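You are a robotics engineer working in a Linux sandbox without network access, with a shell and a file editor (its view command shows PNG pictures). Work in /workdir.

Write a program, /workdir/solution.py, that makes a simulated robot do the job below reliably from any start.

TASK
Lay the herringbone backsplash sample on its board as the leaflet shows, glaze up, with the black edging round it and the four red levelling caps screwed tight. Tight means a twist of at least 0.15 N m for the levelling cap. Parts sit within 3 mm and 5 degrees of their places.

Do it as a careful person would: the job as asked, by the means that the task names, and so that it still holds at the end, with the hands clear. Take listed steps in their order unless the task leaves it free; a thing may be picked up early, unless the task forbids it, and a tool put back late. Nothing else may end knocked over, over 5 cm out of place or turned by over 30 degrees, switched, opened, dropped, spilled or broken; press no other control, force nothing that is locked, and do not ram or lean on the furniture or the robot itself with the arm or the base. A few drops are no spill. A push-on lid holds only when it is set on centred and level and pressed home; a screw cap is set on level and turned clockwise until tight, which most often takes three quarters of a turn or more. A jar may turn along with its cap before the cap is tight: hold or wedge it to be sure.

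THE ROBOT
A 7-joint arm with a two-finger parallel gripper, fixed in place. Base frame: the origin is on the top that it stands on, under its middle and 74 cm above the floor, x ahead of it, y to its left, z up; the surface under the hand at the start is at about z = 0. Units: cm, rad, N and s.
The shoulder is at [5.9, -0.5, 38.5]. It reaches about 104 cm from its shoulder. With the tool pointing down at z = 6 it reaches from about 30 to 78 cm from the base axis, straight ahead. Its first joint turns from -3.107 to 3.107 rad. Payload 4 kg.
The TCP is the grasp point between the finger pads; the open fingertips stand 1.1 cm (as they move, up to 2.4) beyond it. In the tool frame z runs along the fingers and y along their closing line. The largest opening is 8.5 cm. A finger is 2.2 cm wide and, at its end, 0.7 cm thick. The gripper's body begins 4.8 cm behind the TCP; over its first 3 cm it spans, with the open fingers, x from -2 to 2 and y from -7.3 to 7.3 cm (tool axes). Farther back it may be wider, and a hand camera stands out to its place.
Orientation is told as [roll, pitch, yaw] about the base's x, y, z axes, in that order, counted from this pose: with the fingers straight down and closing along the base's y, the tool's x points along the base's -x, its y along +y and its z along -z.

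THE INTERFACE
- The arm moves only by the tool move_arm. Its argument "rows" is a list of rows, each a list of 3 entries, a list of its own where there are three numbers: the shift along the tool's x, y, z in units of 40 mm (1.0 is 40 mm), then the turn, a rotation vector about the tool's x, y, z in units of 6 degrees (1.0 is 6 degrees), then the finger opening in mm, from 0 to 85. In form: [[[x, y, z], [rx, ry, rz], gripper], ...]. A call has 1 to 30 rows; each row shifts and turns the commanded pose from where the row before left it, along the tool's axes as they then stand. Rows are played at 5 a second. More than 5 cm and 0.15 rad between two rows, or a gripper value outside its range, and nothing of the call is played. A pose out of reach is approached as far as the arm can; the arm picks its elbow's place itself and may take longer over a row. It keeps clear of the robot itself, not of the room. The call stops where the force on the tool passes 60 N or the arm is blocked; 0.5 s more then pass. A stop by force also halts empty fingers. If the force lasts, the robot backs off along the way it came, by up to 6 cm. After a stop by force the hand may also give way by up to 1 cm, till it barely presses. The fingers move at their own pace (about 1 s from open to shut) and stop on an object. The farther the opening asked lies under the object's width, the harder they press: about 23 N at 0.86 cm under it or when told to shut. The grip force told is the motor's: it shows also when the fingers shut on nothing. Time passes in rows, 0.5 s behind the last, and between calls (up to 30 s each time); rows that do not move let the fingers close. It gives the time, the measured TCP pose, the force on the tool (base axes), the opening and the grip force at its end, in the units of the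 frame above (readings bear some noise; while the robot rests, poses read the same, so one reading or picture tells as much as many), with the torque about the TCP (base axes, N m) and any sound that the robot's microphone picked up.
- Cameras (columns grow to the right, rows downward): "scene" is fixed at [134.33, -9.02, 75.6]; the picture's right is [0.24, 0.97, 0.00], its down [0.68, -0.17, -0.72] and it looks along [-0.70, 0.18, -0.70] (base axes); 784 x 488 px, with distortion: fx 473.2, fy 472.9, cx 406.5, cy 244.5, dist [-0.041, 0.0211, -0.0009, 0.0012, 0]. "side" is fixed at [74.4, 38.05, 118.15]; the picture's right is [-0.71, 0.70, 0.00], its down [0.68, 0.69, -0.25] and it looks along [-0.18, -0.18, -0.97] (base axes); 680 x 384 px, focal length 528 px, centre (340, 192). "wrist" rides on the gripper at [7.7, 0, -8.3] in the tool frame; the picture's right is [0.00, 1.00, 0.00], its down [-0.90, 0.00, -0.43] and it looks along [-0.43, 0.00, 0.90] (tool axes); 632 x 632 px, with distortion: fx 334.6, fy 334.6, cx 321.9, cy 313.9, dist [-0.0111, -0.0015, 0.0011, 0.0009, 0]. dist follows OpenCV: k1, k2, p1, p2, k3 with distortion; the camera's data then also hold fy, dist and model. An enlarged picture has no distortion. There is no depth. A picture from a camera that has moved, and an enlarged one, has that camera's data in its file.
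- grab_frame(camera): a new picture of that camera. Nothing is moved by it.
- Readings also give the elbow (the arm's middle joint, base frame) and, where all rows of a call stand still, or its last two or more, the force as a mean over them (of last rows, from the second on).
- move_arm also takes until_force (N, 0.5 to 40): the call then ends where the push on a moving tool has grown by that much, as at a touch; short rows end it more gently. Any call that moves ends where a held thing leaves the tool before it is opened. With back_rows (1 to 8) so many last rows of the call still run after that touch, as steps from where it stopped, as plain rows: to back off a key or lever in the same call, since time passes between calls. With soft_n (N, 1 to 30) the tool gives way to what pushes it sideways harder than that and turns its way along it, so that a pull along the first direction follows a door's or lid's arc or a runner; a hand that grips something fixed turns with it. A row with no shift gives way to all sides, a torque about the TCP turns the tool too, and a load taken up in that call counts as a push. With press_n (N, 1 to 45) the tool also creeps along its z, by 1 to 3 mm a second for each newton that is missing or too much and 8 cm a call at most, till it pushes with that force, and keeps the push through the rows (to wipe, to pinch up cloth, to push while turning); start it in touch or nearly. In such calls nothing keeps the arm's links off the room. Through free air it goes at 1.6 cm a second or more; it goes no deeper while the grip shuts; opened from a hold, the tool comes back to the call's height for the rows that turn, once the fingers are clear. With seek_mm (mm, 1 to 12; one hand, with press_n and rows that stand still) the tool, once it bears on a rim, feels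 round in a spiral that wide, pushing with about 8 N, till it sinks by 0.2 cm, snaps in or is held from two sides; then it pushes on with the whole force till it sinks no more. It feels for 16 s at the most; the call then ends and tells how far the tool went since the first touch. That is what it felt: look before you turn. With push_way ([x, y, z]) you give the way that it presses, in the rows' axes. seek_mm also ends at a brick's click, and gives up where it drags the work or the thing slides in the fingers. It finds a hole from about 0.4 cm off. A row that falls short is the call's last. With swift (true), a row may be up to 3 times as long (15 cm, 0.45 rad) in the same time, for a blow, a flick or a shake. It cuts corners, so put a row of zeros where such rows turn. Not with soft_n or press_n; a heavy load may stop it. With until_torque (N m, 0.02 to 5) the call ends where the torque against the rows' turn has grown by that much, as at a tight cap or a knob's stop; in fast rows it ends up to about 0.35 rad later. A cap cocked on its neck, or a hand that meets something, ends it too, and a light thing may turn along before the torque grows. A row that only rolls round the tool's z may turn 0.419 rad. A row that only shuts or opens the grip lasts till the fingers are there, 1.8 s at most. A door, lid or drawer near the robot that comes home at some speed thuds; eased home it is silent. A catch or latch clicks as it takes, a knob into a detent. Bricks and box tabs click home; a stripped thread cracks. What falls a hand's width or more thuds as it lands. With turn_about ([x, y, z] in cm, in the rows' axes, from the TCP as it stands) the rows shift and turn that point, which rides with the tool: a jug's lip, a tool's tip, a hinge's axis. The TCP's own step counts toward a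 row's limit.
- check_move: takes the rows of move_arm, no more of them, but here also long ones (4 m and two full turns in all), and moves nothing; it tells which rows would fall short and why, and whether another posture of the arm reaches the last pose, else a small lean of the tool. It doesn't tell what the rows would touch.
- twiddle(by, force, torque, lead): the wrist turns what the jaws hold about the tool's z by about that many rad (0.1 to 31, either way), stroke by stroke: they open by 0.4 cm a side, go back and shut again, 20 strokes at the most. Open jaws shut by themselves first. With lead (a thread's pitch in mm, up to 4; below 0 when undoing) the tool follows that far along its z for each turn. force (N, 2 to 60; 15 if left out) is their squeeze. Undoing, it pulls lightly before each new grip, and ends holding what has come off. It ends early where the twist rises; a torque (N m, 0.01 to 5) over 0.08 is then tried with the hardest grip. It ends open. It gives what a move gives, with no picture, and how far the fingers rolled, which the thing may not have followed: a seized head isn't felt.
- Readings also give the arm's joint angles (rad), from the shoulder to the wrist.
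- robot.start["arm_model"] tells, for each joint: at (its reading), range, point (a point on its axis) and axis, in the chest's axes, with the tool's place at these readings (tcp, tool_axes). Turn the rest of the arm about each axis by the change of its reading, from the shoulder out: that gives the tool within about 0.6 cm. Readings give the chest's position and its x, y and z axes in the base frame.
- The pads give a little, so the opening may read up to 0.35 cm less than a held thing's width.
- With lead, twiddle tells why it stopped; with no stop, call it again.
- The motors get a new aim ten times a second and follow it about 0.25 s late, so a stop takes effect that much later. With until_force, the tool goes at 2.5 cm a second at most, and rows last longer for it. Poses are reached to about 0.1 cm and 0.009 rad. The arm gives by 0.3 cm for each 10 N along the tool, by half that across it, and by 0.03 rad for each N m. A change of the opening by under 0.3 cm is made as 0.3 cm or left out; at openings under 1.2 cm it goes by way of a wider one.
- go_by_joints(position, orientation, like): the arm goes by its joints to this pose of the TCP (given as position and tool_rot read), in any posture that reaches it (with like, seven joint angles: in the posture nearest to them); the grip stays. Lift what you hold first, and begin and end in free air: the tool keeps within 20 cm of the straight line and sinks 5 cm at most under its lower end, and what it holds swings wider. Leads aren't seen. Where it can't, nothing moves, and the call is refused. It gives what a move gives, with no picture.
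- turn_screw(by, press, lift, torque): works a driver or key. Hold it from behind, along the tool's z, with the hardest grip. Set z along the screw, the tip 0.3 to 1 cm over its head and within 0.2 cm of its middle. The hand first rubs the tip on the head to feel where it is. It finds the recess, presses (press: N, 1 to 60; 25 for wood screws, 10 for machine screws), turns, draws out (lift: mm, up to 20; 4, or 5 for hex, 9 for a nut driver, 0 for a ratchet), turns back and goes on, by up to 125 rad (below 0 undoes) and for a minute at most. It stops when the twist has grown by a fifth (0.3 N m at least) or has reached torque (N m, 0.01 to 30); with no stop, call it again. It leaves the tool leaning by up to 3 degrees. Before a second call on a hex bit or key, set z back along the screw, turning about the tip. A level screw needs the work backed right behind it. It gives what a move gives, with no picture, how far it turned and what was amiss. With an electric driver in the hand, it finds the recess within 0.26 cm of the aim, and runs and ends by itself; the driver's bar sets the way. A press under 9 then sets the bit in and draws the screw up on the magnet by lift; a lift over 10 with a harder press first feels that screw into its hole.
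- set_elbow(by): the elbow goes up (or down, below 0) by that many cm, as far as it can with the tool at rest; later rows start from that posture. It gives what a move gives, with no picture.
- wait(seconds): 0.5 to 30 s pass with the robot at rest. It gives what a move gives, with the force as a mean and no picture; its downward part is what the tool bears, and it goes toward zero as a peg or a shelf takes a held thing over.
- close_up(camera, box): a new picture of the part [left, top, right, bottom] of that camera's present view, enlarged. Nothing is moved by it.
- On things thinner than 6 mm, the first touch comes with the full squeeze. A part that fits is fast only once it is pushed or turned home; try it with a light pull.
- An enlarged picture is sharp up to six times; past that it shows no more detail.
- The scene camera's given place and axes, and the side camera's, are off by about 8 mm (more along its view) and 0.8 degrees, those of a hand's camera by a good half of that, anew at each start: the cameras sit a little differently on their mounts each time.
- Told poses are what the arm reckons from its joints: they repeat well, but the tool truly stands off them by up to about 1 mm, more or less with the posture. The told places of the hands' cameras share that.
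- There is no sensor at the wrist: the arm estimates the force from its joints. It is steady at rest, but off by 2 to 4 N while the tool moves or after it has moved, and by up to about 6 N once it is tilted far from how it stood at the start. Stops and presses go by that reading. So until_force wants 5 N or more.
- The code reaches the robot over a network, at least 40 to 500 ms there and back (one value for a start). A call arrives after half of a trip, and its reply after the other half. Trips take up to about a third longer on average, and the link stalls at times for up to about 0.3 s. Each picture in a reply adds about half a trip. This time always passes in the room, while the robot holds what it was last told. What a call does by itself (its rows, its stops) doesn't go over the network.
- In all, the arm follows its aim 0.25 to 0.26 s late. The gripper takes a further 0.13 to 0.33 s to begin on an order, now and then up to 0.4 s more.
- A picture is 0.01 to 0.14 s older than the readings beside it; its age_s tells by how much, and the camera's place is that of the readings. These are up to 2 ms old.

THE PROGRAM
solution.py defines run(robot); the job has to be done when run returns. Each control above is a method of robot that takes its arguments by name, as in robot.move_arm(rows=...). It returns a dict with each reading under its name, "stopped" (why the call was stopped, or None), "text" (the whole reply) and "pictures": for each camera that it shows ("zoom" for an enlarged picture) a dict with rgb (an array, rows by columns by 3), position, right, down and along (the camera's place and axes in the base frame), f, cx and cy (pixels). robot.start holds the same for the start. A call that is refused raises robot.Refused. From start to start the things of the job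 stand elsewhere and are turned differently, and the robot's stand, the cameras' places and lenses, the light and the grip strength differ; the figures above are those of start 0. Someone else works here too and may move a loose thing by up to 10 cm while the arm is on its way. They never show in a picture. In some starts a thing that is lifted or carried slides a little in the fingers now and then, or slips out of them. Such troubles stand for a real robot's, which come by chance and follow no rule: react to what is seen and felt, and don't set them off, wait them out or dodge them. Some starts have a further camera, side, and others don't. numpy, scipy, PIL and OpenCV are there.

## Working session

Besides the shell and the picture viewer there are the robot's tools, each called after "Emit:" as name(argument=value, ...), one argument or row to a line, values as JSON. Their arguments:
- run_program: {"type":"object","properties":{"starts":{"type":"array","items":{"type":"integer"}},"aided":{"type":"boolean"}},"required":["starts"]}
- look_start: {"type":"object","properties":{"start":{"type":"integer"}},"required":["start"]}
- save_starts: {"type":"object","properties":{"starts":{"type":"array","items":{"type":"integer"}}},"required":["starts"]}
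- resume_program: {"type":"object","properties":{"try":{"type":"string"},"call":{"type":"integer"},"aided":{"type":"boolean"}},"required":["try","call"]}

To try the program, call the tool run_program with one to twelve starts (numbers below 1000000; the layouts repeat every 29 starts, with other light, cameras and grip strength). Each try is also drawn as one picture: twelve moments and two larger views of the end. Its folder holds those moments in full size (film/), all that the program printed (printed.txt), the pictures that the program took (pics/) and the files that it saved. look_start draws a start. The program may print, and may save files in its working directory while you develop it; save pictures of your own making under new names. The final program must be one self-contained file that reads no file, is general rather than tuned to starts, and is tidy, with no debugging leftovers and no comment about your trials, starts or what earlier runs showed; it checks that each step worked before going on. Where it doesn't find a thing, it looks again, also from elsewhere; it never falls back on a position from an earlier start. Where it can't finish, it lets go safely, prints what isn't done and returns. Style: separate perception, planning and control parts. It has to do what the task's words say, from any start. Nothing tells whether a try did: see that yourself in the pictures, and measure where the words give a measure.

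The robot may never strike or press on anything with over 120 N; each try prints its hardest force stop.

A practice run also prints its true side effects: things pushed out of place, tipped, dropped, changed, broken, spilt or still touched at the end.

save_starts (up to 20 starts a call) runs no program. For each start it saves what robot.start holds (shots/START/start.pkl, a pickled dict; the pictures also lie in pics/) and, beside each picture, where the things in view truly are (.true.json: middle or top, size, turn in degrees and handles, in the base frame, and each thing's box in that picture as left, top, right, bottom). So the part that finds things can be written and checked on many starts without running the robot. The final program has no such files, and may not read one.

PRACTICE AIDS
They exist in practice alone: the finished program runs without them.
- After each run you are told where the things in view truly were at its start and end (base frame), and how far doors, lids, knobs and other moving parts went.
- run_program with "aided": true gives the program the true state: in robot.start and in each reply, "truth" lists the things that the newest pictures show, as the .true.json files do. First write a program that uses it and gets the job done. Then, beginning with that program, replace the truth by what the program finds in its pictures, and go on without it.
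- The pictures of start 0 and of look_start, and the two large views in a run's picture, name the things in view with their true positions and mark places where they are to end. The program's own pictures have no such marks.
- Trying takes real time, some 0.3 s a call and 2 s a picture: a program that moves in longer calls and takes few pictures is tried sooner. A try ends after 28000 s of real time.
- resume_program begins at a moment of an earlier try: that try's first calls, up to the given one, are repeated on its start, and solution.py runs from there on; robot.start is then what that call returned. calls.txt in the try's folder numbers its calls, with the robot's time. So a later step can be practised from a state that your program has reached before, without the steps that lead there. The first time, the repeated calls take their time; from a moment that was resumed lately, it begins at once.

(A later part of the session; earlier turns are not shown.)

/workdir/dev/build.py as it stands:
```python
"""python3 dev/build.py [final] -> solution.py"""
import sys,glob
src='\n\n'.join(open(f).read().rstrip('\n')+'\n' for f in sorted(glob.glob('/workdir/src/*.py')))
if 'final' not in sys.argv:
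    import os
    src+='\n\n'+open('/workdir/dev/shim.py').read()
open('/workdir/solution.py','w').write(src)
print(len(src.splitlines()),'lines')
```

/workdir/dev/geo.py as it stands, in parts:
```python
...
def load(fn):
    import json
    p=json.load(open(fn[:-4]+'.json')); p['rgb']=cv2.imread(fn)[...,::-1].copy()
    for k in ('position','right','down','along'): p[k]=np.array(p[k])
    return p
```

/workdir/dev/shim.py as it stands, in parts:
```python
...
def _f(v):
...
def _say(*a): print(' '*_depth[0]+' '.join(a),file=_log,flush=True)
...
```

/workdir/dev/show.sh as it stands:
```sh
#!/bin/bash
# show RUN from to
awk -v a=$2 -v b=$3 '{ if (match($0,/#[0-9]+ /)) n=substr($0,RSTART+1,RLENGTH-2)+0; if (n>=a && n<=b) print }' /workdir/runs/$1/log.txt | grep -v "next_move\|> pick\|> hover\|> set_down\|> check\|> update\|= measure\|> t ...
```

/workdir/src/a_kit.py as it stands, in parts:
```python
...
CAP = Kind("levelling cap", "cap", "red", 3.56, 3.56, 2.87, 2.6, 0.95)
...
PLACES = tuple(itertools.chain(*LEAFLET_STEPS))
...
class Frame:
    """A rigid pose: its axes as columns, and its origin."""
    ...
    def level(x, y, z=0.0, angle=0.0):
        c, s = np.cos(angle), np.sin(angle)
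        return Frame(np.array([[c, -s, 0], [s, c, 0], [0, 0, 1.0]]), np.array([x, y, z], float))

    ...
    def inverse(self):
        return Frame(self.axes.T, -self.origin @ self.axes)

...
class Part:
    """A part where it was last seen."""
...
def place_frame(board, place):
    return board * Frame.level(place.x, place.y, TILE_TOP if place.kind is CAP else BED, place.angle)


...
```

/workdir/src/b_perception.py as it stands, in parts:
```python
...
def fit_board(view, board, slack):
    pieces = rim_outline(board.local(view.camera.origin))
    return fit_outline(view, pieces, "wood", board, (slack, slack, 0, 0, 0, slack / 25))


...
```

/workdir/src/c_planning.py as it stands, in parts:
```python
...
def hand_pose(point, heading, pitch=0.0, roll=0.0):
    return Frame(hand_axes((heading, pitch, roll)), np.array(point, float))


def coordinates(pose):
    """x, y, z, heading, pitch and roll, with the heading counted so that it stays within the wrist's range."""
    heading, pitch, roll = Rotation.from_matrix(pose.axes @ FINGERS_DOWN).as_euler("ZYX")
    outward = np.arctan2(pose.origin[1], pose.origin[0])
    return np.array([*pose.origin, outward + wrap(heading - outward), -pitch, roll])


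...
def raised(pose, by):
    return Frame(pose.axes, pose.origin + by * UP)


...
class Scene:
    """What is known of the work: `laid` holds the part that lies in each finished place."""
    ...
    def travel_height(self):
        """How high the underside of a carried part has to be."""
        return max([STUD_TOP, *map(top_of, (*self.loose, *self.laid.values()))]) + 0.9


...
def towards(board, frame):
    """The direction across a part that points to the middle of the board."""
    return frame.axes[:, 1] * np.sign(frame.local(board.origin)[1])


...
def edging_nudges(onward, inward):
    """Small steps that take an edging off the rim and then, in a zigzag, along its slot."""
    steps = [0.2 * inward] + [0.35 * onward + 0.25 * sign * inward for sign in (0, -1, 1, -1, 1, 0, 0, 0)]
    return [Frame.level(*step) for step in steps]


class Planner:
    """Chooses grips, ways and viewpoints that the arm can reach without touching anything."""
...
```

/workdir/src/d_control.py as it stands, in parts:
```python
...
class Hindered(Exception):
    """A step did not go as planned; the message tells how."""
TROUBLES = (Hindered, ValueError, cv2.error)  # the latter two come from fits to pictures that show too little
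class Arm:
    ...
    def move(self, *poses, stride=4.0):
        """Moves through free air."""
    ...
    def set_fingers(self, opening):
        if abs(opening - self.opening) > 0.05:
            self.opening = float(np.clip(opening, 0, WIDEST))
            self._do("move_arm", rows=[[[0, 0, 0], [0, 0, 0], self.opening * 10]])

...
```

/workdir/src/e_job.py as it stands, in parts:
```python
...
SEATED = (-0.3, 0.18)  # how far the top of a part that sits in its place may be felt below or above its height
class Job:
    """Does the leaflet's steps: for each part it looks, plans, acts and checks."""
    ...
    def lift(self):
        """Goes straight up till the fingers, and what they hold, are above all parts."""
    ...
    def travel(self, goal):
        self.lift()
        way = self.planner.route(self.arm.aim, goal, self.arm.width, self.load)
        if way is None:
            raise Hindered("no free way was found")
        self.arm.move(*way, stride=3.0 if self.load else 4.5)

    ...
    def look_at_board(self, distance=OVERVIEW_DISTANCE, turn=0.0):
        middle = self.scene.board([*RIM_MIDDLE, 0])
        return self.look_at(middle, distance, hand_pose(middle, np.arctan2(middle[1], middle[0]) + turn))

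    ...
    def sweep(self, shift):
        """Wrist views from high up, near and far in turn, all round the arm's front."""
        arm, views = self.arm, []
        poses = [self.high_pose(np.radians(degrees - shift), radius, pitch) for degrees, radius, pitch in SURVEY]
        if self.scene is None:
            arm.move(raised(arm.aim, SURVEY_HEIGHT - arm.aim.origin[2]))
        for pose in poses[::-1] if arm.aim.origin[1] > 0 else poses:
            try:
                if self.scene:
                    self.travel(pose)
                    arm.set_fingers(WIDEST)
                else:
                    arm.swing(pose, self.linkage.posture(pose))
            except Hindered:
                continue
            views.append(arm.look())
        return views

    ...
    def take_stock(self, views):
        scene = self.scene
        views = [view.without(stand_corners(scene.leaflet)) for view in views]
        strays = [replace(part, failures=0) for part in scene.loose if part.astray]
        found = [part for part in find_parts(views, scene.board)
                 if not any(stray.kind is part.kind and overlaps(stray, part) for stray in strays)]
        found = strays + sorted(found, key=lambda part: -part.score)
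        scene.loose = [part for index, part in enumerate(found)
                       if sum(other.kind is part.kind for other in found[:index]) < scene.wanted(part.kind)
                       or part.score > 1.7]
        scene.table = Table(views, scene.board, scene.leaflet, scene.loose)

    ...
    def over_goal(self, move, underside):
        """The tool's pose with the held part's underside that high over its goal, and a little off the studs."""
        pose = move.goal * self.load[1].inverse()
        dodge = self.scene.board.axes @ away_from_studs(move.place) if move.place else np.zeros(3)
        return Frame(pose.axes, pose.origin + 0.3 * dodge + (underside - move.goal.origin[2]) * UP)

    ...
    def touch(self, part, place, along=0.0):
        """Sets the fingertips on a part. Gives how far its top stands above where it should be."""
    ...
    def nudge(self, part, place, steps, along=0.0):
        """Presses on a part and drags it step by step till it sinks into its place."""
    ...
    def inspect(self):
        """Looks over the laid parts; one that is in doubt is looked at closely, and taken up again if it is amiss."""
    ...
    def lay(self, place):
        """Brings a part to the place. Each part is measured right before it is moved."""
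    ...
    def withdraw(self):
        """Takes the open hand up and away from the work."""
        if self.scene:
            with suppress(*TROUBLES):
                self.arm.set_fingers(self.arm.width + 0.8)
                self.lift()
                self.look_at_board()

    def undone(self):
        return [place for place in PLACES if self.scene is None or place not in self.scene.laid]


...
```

```bash
cd /workdir && python3 - <<'E'
p='src/e_job.py'; s=open(p).read()
old=s[s.index("        scene = self.scene\n        scene.laid[place] = part\n"):s.index("        except Hindered:\n            scene.loose.append(replace(scene.laid.pop")]
new='''        scene, high = self.scene, None
        scene.laid[place] = part
        try:
            for nudges_left in (3, 2, 1, 0):
                spots = (-0.33, 0.33) if part.kind.shape == "edging" else (0.0,)
                rises = [self.touch(part, place, along) for along in spots]
                if SEATED[0] < min(rises) and max(rises) < SEATED[1]:
                    return
                if part.kind.shape != "edging" or min(rises) < SEATED[0] or max(rises) > 1.8 or not nudges_left:
                    raise Hindered("the part does not sit in its place")
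                high = spots[np.argmax([rise - 0.1 * (spot == high) for spot, rise in zip(spots, rises)])]
                steps = edging_nudges(-np.sign(high) * part.frame.axes[:, 0], towards(scene.board, part.frame))
                self.nudge(part, place, steps, high)
'''
s=s.replace(old,new); open(p,'w').write(s)
E
cat > dev/extra_drop.py <<'E'
# dev only: resume harness with staged drops
import json as _js, glob as _gl, re as _re
_S=_js.load(open('/workdir/dev/scenario.json'))
_count=[0]
_hover0=Job.hover
def _drop(self):
    arm=self.arm; o=arm.opening
    arm.set_fingers(arm.width+1.5); arm.robot.wait(seconds=0.5); 
    _say('DROP at',_f(arm.pose))
    arm.move(raised(arm.aim,2.5)); arm.set_fingers(o)
    raise Hindered('staged drop')
def _hover(self,move):
    i=_count[0]; _count[0]+=1
    f=_S['faults'].get(str(i))
    if f:
        arm=self.arm
        if f[0]=='lift': arm.move(raised(arm.aim,f[1]),stride=1.2); _drop(self)
        if f[0]=='way':
            self.lift(); goal=self.over_goal(move,self.scene.travel_height())
            a,b=coordinates(arm.aim),coordinates(goal); c=a+f[1]*(b-a)
            self.travel(hand_pose(c[:3]+np.array(f[2] if len(f)>2 else [0,0,0]),*c[3:])); _drop(self)
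        if f[0]=='off':
            r=_hover0(self,move); move.goal=move.goal*Frame.level(*f[1]); return r
    return _hover0(self,move)
Job.hover=_hover
class _Proxy:
    def __init__(s,r,start): s._r=r; s.start=start
    def __getattr__(s,k): return getattr(s._r,k)
def run(robot):
    base='/workdir/runs/'+_S['base']
    st=_pk.load(open(sorted(_gl.glob(base+'/stock*.pkl'))[0],'rb'))
    start=dict(_pk.load(open('/workdir/shots/%d/start.pkl'%(int(_S['base'].split('start')[1])%29),'rb')))
    model={k:start[k] for k in ('arm_model','chest axes','chest position')}
    r=robot.wait(seconds=0.5); g=robot.grab_frame(camera='wrist')
    start={**r,**model,'pictures':g['pictures']}
    job=Job(_Proxy(robot,start)); job.arm.camera_error=st['error']
    board=Frame(**st['board']); job.scene=Scene(board,Frame(**st['leaflet'])); job.planner=Planner(job.linkage,job.scene)
    for p in PLACES[:_S['laid']]: job.scene.laid[p]=Part(p.kind,place_frame(board,p))
    v=job.look_at_board(); job.rim_error=board.inverse()*fit_board(v,board,0.4).frame
    job.take_stock(job.sweep(0))
    try:
        for place in PLACES[_S['laid']:_S.get('upto',99)]:
            job.lay(place)
            if place.kind is CAP or place is PLACES[14]: job.inspect()
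    except TROUBLES as trouble:
        print(f"Stopped: {trouble}")
    job.withdraw()
    for place in job.undone():
        print(f"Not done: {place}")
E
cp dev/extra_drop.py dev/extra.py
cat > dev/scenario.json <<'E'
{"base":"019_start2908","laid":15,"faults":{"0":["way",0.3],"2":["way",1.0,[1.5,1.0,0]],"4":["way",0.95,[0,-3,0]],"6":["lift",2.5]}}
E
python3 dev/build.py; sed -n 375,381p runs/019_start2908/calls.txt; bash dev/show.sh 019_start2908 376 380 | cut -c1-150 | head -30
```

```text
2269 lines
375 703.6 s move_arm
376 704.8 s move_arm
377 706.7 s move_arm
378 708.8 s move_arm
379 709.1 s grab_frame
380 711.9 s move_arm
381 712.1 s grab_frame
 #376 move_ t705 <51.43 3.05 7.53 h-0.79 p-0.00 r0.00> F[0.8, 1.4, 0.7] M0.11 w0.00 q3 0.00 q7 -0.84 
 #377 move_ t707 <47.10 -12.01 20.26 h-0.25 p0.00 r-0.00> F[-1.8, 1.0, 1.4] M0.07 w0.00 q3 -0.21 q7 -0.11 
 #378 move_ t709 <47.13 -11.98 20.21 h-0.25 p0.00 r-0.00> F[-1.9, 0.8, 1.4] M0.08 w8.51 q3 -0.20 q7 -0.12 
 #379 pic wrist w8.51
 = follow_board -> view379 
 = fit_resting view379 white tile (38.80 -19.90 1.60|134.6) 0.500 -> Fit(38.78 -19.86 1.60|134.4) s1.00/0.89 
 = is_in_place view379 white tile(38.80 -19.90 1.60|134.6) -> True 
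 = fit_resting view379 white tile (54.06 -12.31 1.60|134.6) 0.500 -> Fit(54.12 -12.30 1.60|135.2) s1.00/1.00 
 = is_in_place view379 white tile(54.06 -12.31 1.60|134.6) -> True 
 = fit_resting view379 white half tile (52.13 -18.00 1.60|134.6) 0.500 -> Fit(52.19 -18.02 1.60|133.9) s1.00/1.00 
 = is_in_place view379 white half tile(52.13 -18.00 1.60|134.6) -> True 
 = fit_resting view379 white tile (38.91 -12.21 1.60|-45.4) 0.500 -> Fit(38.85 -12.24 1.60|-45.5) s1.00/1.00 
 = is_in_place view379 white tile(38.91 -12.21 1.60|-45.4) -> True 
 = fit_resting view379 white tile (54.24 -4.69 1.60|134.6) 0.500 -> Fit(54.15 -4.72 1.60|134.5) s1.00/1.00 
 = is_in_place view379 white tile(54.24 -4.69 1.60|134.6) -> True 
 = fit_resting view379 white half tile (40.84 -6.53 1.60|44.6) 0.500 -> Fit(40.75 -6.43 1.60|45.5) s1.00/1.00 
 = is_in_place view379 white half tile(40.84 -6.53 1.60|44.6) -> True 
 = fit_resting view379 green tile (46.39 -23.71 1.60|-135.4) 0.500 -> Fit(46.36 -23.79 1.60|-135.0) s1.00/1.00 
 = is_in_place view379 green tile(46.39 -23.71 1.60|-135.4) -> True 
 = fit_resting view379 green tile (46.49 -16.08 1.60|-135.4) 0.500 -> Fit(46.43 -16.10 1.60|-135.7) s1.00/1.00 
 = is_in_place view379 green tile(46.49 -16.08 1.60|-135.4) -> True 
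 = fit_resting view379 green half tile (59.87 -10.42 1.60|-45.4) 0.500 -> Fit(59.93 -10.43 1.60|-45.8) s1.00/1.00 
 = is_in_place view379 green half tile(59.87 -10.42 1.60|-45.4) -> True 
 = fit_resting view379 green tile (46.55 -8.52 1.60|-135.4) 0.500 -> Fit(46.51 -8.46 1.60|-135.3) s1.00/1.00 
 = is_in_place view379 green tile(46.55 -8.52 1.60|-135.4) -> True 
 = fit_resting view379 green tile (46.58 -0.82 1.60|-135.4) 0.500 -> Fit(46.54 -0.79 1.60|-134.9) s1.00/1.00 
 = is_in_place view379 green tile(46.58 -0.82 1.60|-135.4) -> True 
 = fit_resting view379 green half tile (33.10 -14.10 1.60|44.6) 0.500 -> Fit(33.09 -14.09 1.60|45.8) s1.00/1.00 
 = is_in_place view379 green half tile(33.10 -14.10 1.60|44.6) -> True 
 = is_in_place view379 long edging(38.34 -4.00 1.60|-135.4) -> True 
```

Emit:
resume_program(
  try="019_start2908",
  call=379,
)

```text
start 2908: the program ran to its end; ended at 1929 s after 480 calls; force stops 0; side effects: none; picture: runs/020_start2908/film.png
truly, at the start (base frame, cm): tile sample board middle [45.8, -11.6, 2.1], turned 45.0 degrees; white half tile middle [90.9, 18.8, 0.5], turned -135.0 degrees; white tile middle [40.2, -40.2, 0.5], turned 55.0 degrees; white tile middle [7.8, -46.7, 0.5], turned 166.0 degrees; white tile middle [32.5, -35.1, 0.5], turned 24.0 degrees; white tile middle [27.3, -46.7, 0.5], turned 147.0 degrees; white half tile middle [64.5, 0.8, 0.5], turned 48.0 degrees; green tile middle [28.3, -27.1, 0.5], turned 47.0 degrees; green half tile middle [56.5, 8.1, 0.5], turned 33.0 degrees; green tile middle [13.9, -35.4, 0.5], turned -117.0 degrees; green tile middle [20.9, -18.5, 0.5], turned 115.0 degrees; green half tile middle [71.2, -10.9, 0.5], turned -171.0 degrees; green tile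 middle [2.9, -26.2, 0.5], turned -5.0 degrees; short black edging middle [76.4, 10.0, 0.8], turned 46.0 degrees; short black edging middle [76.7, 14.3, 0.8], turned 45.0 degrees; long black edging middle [75.5, 21.9, 0.8], turned 42.0 degrees
truly, at the end (base frame, cm): tile sample board middle [45.8, -11.5, 2.1], turned 45.0 degrees; white half tile middle [40.7, -6.4, 2.1], turned 135.0 degrees; white tile middle [54.1, -4.7, 2.1], turned 135.0 degrees; white tile middle [54.1, -12.2, 2.1], turned 135.0 degrees; white tile middle [38.9, -12.2, 2.1], turned -46.0 degrees; white tile middle [38.8, -19.8, 2.1], turned 134.0 degrees; white half tile middle [52.1, -18.0, 2.1], turned 44.0 degrees; green tile middle [46.4, -16.0, 2.1], turned -136.0 degrees; green half tile middle [33.1, -14.0, 2.1], turned -44.0 degrees; green tile middle [46.3, -23.7, 2.1], turned 45.0 degrees; green tile middle [46.5, -8.4, 2.1], turned -135.0 degrees; green half tile middle [59.8, -10.3, 2.1], turned 134.0 degrees; green tile middle [46.5, -0.8, 2.1], turned 45.0 degrees; short black edging middle [35.9, -22.2, 2.4], turned 45.0 degrees; short black edging middle [56.6, -1.9, 2.4], turned 45.0 degrees; long black edging middle [38.2, -3.8, 2.4], turned 135.0 degrees
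Stopped: levelling cap at (8.1, -5.4) on the board: the fingers did not close on the part
Not done: levelling cap at (8.1, -5.4) on the board
```

```bash
cd /workdir && python3 dev/brief.py -a 020_start2908; grep -n -E 'DROP|> carry|find_stray|! pick|> trace|twist' runs/020_start2908/log.txt | cut -c1-220
```

```text
== 020_start2908 t1928 SWEEP 
#19 t734 cap at (-8.1, 5.4): L PUTBACK !#32[staged drop] TRACE#32 stray <69.01 -1.43 3.05 h-1.25 p-0.10 r0.00> L twNone tw10.4 tw0.01 tw0.01 -0.00 
#61 t953 cap at (8.1, 5.4): TRACE#61 stray (68.84 -1.45 2.18|25.1 lean0.263) M !#71[the fingers did not close on the part] TRACE#71 stray <68.64 -1.90 3.01 h0.56 p-0.03 r0.00> L PUTBACK !#89[staged drop] TRACE#89 stray (68.50 -1.96 2.22|17.8 lean0.294) TRACE#93 stray (49.62 -2.06 3.13|42.4 lean0.487) M TRACE#107 stray <68.64 -1.91 3.06 h-1.21 p-0.02 r0.00> TRACE#112 stray (57.30 5.76 0.11|97.2 lean0.005) L PUTBACK !#127[staged drop] TRACE#127 stray (68.49 -1.94 2.21|18.6 lean0.301) TRACE#131 stray (48.80 -5.48 2.28|121.6 lean0.008) L twNone tw8.20 tw0.01 tw0.00 0.007 
#157 t1239 cap at (-8.1, -5.4): TRACE#157 stray <68.62 -1.92 2.85 h0.73 p-0.04 r0.00> L PUTBACK !#173[staged drop] TRACE#173 stray (68.55 -2.02 2.25|59.8 lean0.275) TRACE#178 stray (55.86 15.81 0.09|98.6 lean0.041) M !#189[the fingers did not close on the part] TRACE#189 stray <68.38 -1.73 3.22 h-1.57 p-0.05 r0.00> L twNone tw6.03 twNone tw0.01 0.007 
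#218 t1447 cap at (8.1, -5.4): TRACE#218 stray (68.24 -1.83 2.24|21.6 lean0.288) M !#228[the fingers did not close on the part] TRACE#228 stray <68.34 -1.43 3.02 h-1.91 p-0.02 r0.00> SWEEP TRACE#251 stray <68.34 -1.37 3.09 h1.74 p-0.01 r0.00> SWEEP TRACE#275 stray <68.34 -1.37 3.11 h1.90 p-0.02 r-0.00> SWEEP TRACE#298 stray <68.33 -1.39 2.97 h2.31 p-0.06 r0.00> SWEEP TRACE#322 stray (68.34 -1.48 2.41|84.9 lean0.246) M !#332[the fingers did not close on the part] TRACE#332 stray <68.38 -1.37 2.99 h1.25 p-0.11 r-0.00> SWEEP TRACE#356 stray <68.35 -1.36 3.07 h1.90 p-0.07 r0.00> SWEEP TRACE#379 stray <68.36 -1.38 3.06 h1.74 p-0.02 r0.00> SWEEP TRACE#402 stray <68.35 -1.39 3.01 h1.79 p-0.03 r0.00> SWEEP TRACE#424 stray <68.34 -1.40 3.07 h1.87 p-0.01 r0.00> SWEEP TRACE#447 stray <68.37 -1.39 3.05 h1.85 p-0.01 r0.00> SWEEP !#470[levelling cap at (8.1, -5.4) on the board: the fingers did not clo
36: > carry  LAY levelling cap(75.63 -1.19 -0.00|0.0) hold<0.00 0.00 3.32 h0.00 p-0.00 r0.00> o4.0 -> (36.95 -14.15 2.60|-15.4) c0.1
45:  DROP at <63.95 -5.09 8.34 h-0.08 p-0.00 r0.00>
51: > trace  levelling cap(63.96 -5.04 1.60|0.0)* <64.02 -5.08 10.92 h-0.08 p0.00 r-0.00>
58:  = find_stray  -> <69.01 -1.43 3.05 h-1.25 p-0.10 r0.00> 
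67: > carry  LAY levelling cap(69.61 7.04 -0.00|0.0) hold<0.00 0.00 3.32 h0.00 p-0.00 r0.00> o4.0 -> (36.95 -14.15 2.60|-15.4) c0.2
84:   = twist  12.566 0.200 -> None 
85:    #51 twidd t912 <36.97 -14.14 6.24 h-1.44 p-0.01 r0.01> F[-1.5, -0.1, -0.3] M0.18 w3.92 q3 0.13 q7 -0.33 the twist at the wrist rose to the torque asked for 
86:   = twist  12.566 0.200 -> 10.472 
87:    #52 twidd t924 <36.97 -14.10 6.24 h-1.59 p-0.01 r0.00> F[-0.2, 1.4, 0.2] M0.12 w3.95 q3 0.16 q7 -0.41 the twist at the wrist rose to the torque asked for 
88:   = twist  0.800 0.450 -> 0.017 
89:    #53 twidd t936 <36.96 -14.08 6.21 h-1.61 p-0.01 r0.00> F[0.9, 2.2, 0.7] M0.11 w3.92 q3 0.17 q7 -0.43 the twist at the wrist rose to the torque asked for 
90:   = twist  1.000 0.200 -> 0.017 
114: > trace  levelling cap<69.01 -1.43 3.05 h-1.25 p-0.10 r0.00>* <47.10 -12.03 20.21 h-0.25 p-0.00 r0.00>
119:  = find_stray  -> (68.84 -1.45 2.18|25.1 lean0.263) 
122: > carry  SHIFT levelling cap(68.84 -1.45 2.18|25.1 lean0.263)* hold<0.00 0.00 3.17 h0.00 p-0.00 r0.00> o4.0 -> (68.84 -1.45 0.00|25.1) c50.5
129:  ! pick the fingers did not close on the part
131: > trace  levelling cap(68.84 -1.45 2.18|25.1 lean0.263)* <69.59 -1.10 5.24 h0.44 p-0.26 r0.00>
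138:  = find_stray  -> <68.64 -1.90 3.01 h0.56 p-0.03 r0.00> 
147: > carry  LAY levelling cap(62.15 13.10 -0.00|0.0) hold<0.00 0.00 3.32 h0.00 p-0.00 r0.00> o4.0 -> (48.51 -2.77 2.60|-15.5) c0.4
156:  DROP at <50.01 -1.78 9.71 h-0.27 p-0.00 r-0.01>
162: > trace  levelling cap<68.64 -1.90 3.01 h0.56 p-0.03 r0.00>* <50.01 -1.77 12.19 h-0.27 p-0.00 r-0.00>
168:  = find_stray  -> (68.50 -1.96 2.22|17.8 lean0.294) 
170: > trace  levelling cap(50.00 -1.78 1.60|0.0)* <68.33 -2.42 14.57 h0.93 p0.01 r0.00>
175:  = find_stray  -> (49.62 -2.06 3.13|42.4 lean0.487) 
178: > carry  SHIFT levelling cap(49.62 -2.06 3.13|42.4 lean0.487)* hold<0.00 0.00 3.17 h0.00 p-0.00 r0.00> o4.0 -> (57.62 5.94 0.00|42.4) c62.1
191: > trace  levelling cap(68.50 -1.96 2.22|17.8 lean0.294)* <57.62 5.94 3.22 h0.74 p-0.00 r0.00>
198:  = find_stray  -> <68.64 -1.91 3.06 h-1.21 p-0.02 r0.00> 
200: > trace  levelling cap(57.62 5.94 0.00|42.4)* <69.44 -2.15 19.42 h1.94 p-0.00 r-0.00>
205:  = find_stray  -> (57.30 5.76 0.11|97.2 lean0.005) 
209: > carry  LAY levelling cap(57.33 5.74 -0.00|97.2) hold<0.00 0.00 3.32 h-1.57 p-0.00 r0.00> o4.0 -> (48.51 -2.77 2.60|74.5) c0.2
218:  DROP at <48.92 -5.33 9.81 h-0.25 p-0.00 r-0.00>
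224: > trace  levelling cap<68.64 -1.91 3.06 h-1.21 p-0.02 r0.00>* <48.95 -5.34 12.19 h-0.25 p-0.00 r-0.00>
230:  = find_stray  -> (68.49 -1.94 2.21|18.6 lean0.301) 
232: > trace  levelling cap(48.90 -5.31 1.60|0.0)* <68.38 -2.24 14.75 h0.95 p0.00 r-0.01>
237:  = find_stray  -> (48.80 -5.48 2.28|121.6 lean0.008) 
240: > carry  LAY levelling cap(48.79 -5.47 2.28|121.6)* hold<0.00 0.00 3.32 h-2.62 p-0.00 r0.00> o4.0 -> (48.51 -2.77 2.60|134.5) c0.6
257:   = twist  12.566 0.200 -> None 
258:    #147 twidd t1200 <48.47 -2.80 5.53 h-1.30 p0.01 r-0.00> F[-1.3, 0.1, -1.0] M0.15 w4.03 q3 0.28 q7 -0.74 the twist at the wrist rose to the torque asked for 
259:   = twist  12.566 0.200 -> 8.203 
260:    #148 twidd t1213 <48.47 -2.74 5.54 h-1.43 p0.01 r0.00> F[0.0, 3.5, -1.4] M0.06 w3.95 q3 0.30 q7 -0.83 the twist at the wrist rose to the torque asked for 
261:   = twist  0.800 0.450 -> 0.017 
262:    #149 twidd t1225 <48.46 -2.69 5.53 h-1.43 p0.00 r0.00> F[-0.9, 1.3, 0.1] M0.05 w4.03 q3 0.30 q7 -0.82 the twist at the wrist rose to the torque asked for 
263:   = twist  1.000 0.200 -> 0.000 
289: > trace  levelling cap(68.49 -1.94 2.21|18.6 lean0.301)* <47.13 -11.91 20.18 h-0.24 p0.00 r0.00>
294:  = find_stray  -> <68.62 -1.92 2.85 h0.73 p-0.04 r0.00> 
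303: > carry  LAY levelling cap(57.29 16.90 -0.00|0.0) hold<0.00 0.00 3.32 h0.52 p-0.00 r0.00> o4.0 -> (44.56 -21.81 2.60|-45.4) c0.4
311:  DROP at <57.35 16.97 5.72 h0.53 p0.00 r0.00>
317: > trace  levelling cap<68.62 -1.92 2.85 h0.73 p-0.04 r0.00>* <57.29 16.90 8.32 h0.52 p-0.00 r0.00>
324:  = find_stray  -> (68.55 -2.02 2.25|59.8 lean0.275) 
326: > trace  levelling cap(57.34 16.95 1.60|0.0)* <68.57 -2.45 14.45 h1.72 p-0.00 r0.00>
332:  = find_stray  -> (55.86 15.81 0.09|98.6 lean0.041) 
336: > carry  SHIFT levelling cap(68.55 -2.02 2.25|59.8 lean0.275)* hold<0.00 0.00 3.17 h0.00 p-0.00 r0.00> o4.0 -> (68.55 -2.02 0.00|59.8) c53.1
343:  ! pick the fingers did not close on the part
345: > trace  levelling cap(68.55 -2.02 2.25|59.8 lean0.275)* <68.98 -1.28 5.30 h1.04 p-0.27 r-0.00>
352:  = find_stray  -> <68.38 -1.73 3.22 h-1.57 p-0.05 r0.00> 
361: > carry  LAY levelling cap(55.85 15.83 -0.00|98.6) hold<0.00 0.00 3.32 h-1.57 p-0.00 r0.00> o4.0 -> (44.56 -21.81 2.60|74.6) c0.3
378:   = twist  12.566 0.200 -> None 
379:    #208 twidd t1411 <44.60 -21.81 6.00 h-2.53 p0.01 r-0.00> F[-0.2, 1.0, 1.9] M-0.02 w4.00 q3 0.53 q7 -1.28 the twist at the wrist rose to the torque asked for 
380:   = twist  12.566 0.200 -> 6.039 
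382:   = twist  0.800 0.450 -> None 
383:    #210 twidd t1431 <44.59 -21.82 5.98 h-3.35 p0.01 r0.00> F[-2.2, 0.2, 0.0] M0.08 w4.09 q3 0.70 q7 -1.97 the twist at the wrist rose to the torque asked for 
384:   = twist  1.000 0.200 -> 0.017 
412: > trace  levelling cap<68.38 -1.73 3.22 h-1.57 p-0.05 r0.00>* <47.13 -11.92 20.19 h-0.25 p-0.00 r-0.01>
417:  = find_stray  -> (68.24 -1.83 2.24|21.6 lean0.288) 
420: > carry  SHIFT levelling cap(68.24 -1.83 2.24|21.6 lean0.288)* hold<0.00 0.00 3.17 h0.00 p-0.00 r0.00> o4.0 -> (68.24 -1.83 0.00|21.6) c50.9
427:  ! pick the fingers did not close on the part
429: > trace  levelling cap(68.24 -1.83 2.24|21.6 lean0.288)* <69.08 -1.50 5.28 h0.38 p-0.29 r-0.00>
436:  = find_stray  -> <68.34 -1.43 3.02 h-1.91 p-0.02 r0.00> 
462: > trace  levelling cap<68.34 -1.43 3.02 h-1.91 p-0.02 r0.00>* <15.83 36.69 41.92 h1.31 p0.20 r-0.01>
469:  = find_stray  -> <68.34 -1.37 3.09 h1.74 p-0.01 r0.00> 
495: > trace  levelling cap<68.34 -1.37 3.09 h1.74 p-0.01 r0.00>* <20.80 34.90 42.00 h1.17 p0.21 r-0.00>
501:  = find_stray  -> <68.34 -1.37 3.11 h1.90 p-0.02 r-0.00> 
527: > trace  levelling cap<68.34 -1.37 3.11 h1.90 p-0.02 r-0.00>* <25.59 32.55 41.97 h1.04 p0.20 r-0.00>
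534:  = find_stray  -> <68.33 -1.39 2.97 h2.31 p-0.06 r0.00> 
560: > trace  levelling cap<68.33 -1.39 2.97 h2.31 p-0.06 r0.00>* <15.83 36.57 42.04 h1.31 p0.20 r-0.00>
565:  = find_stray  -> (68.34 -1.48 2.41|84.9 lean0.246) 
568: > carry  SHIFT levelling cap(68.34 -1.48 2.41|84.9 lean0.246)* hold<0.00 0.00 3.17 h0.00 p-0.00 r0.00> o4.0 -> (68.34 -1.48 0.00|84.9) c51.5
575:  ! pick the fingers did not close on the part
577: > trace  levelling cap(68.34 -1.48 2.41|84.9 lean0.246)* <68.41 -0.71 5.49 h1.48 p-0.25 r0.00>
584:  = find_stray  -> <68.38 -1.37 2.99 h1.25 p-0.11 r-0.00> 
611: > trace  levelling cap<68.38 -1.37 2.99 h1.25 p-0.11 r-0.00>* <20.84 34.98 42.01 h1.17 p0.21 r0.00>
617:  = find_stray  -> <68.35 -1.36 3.07 h1.90 p-0.07 r0.00> 
643: > trace  levelling cap<68.35 -1.36 3.07 h1.90 p-0.07 r0.00>* <25.59 32.52 41.98 h1.03 p0.21 r0.00>
649:  = find_stray  -> <68.36 -1.38 3.06 h1.74 p-0.02 r0.00> 
675: > trace  levelling cap<68.36 -1.38 3.06 h1.74 p-0.02 r0.00>* <15.82 36.60 42.00 h1.31 p0.21 r-0.00>
680:  = find_stray  -> <68.35 -1.39 3.01 h1.79 p-0.03 r0.00> 
706: > trace  levelling cap<68.35 -1.39 3.01 h1.79 p-0.03 r0.00>* <20.81 34.97 41.96 h1.16 p0.20 r-0.00>
712:  = find_stray  -> <68.34 -1.40 3.07 h1.87 p-0.01 r0.00> 
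738: > trace  levelling cap<68.34 -1.40 3.07 h1.87 p-0.01 r0.00>* <25.54 32.47 42.00 h1.02 p0.21 r0.00>
744:  = find_stray  -> <68.37 -1.39 3.05 h1.85 p-0.01 r0.00> 
```

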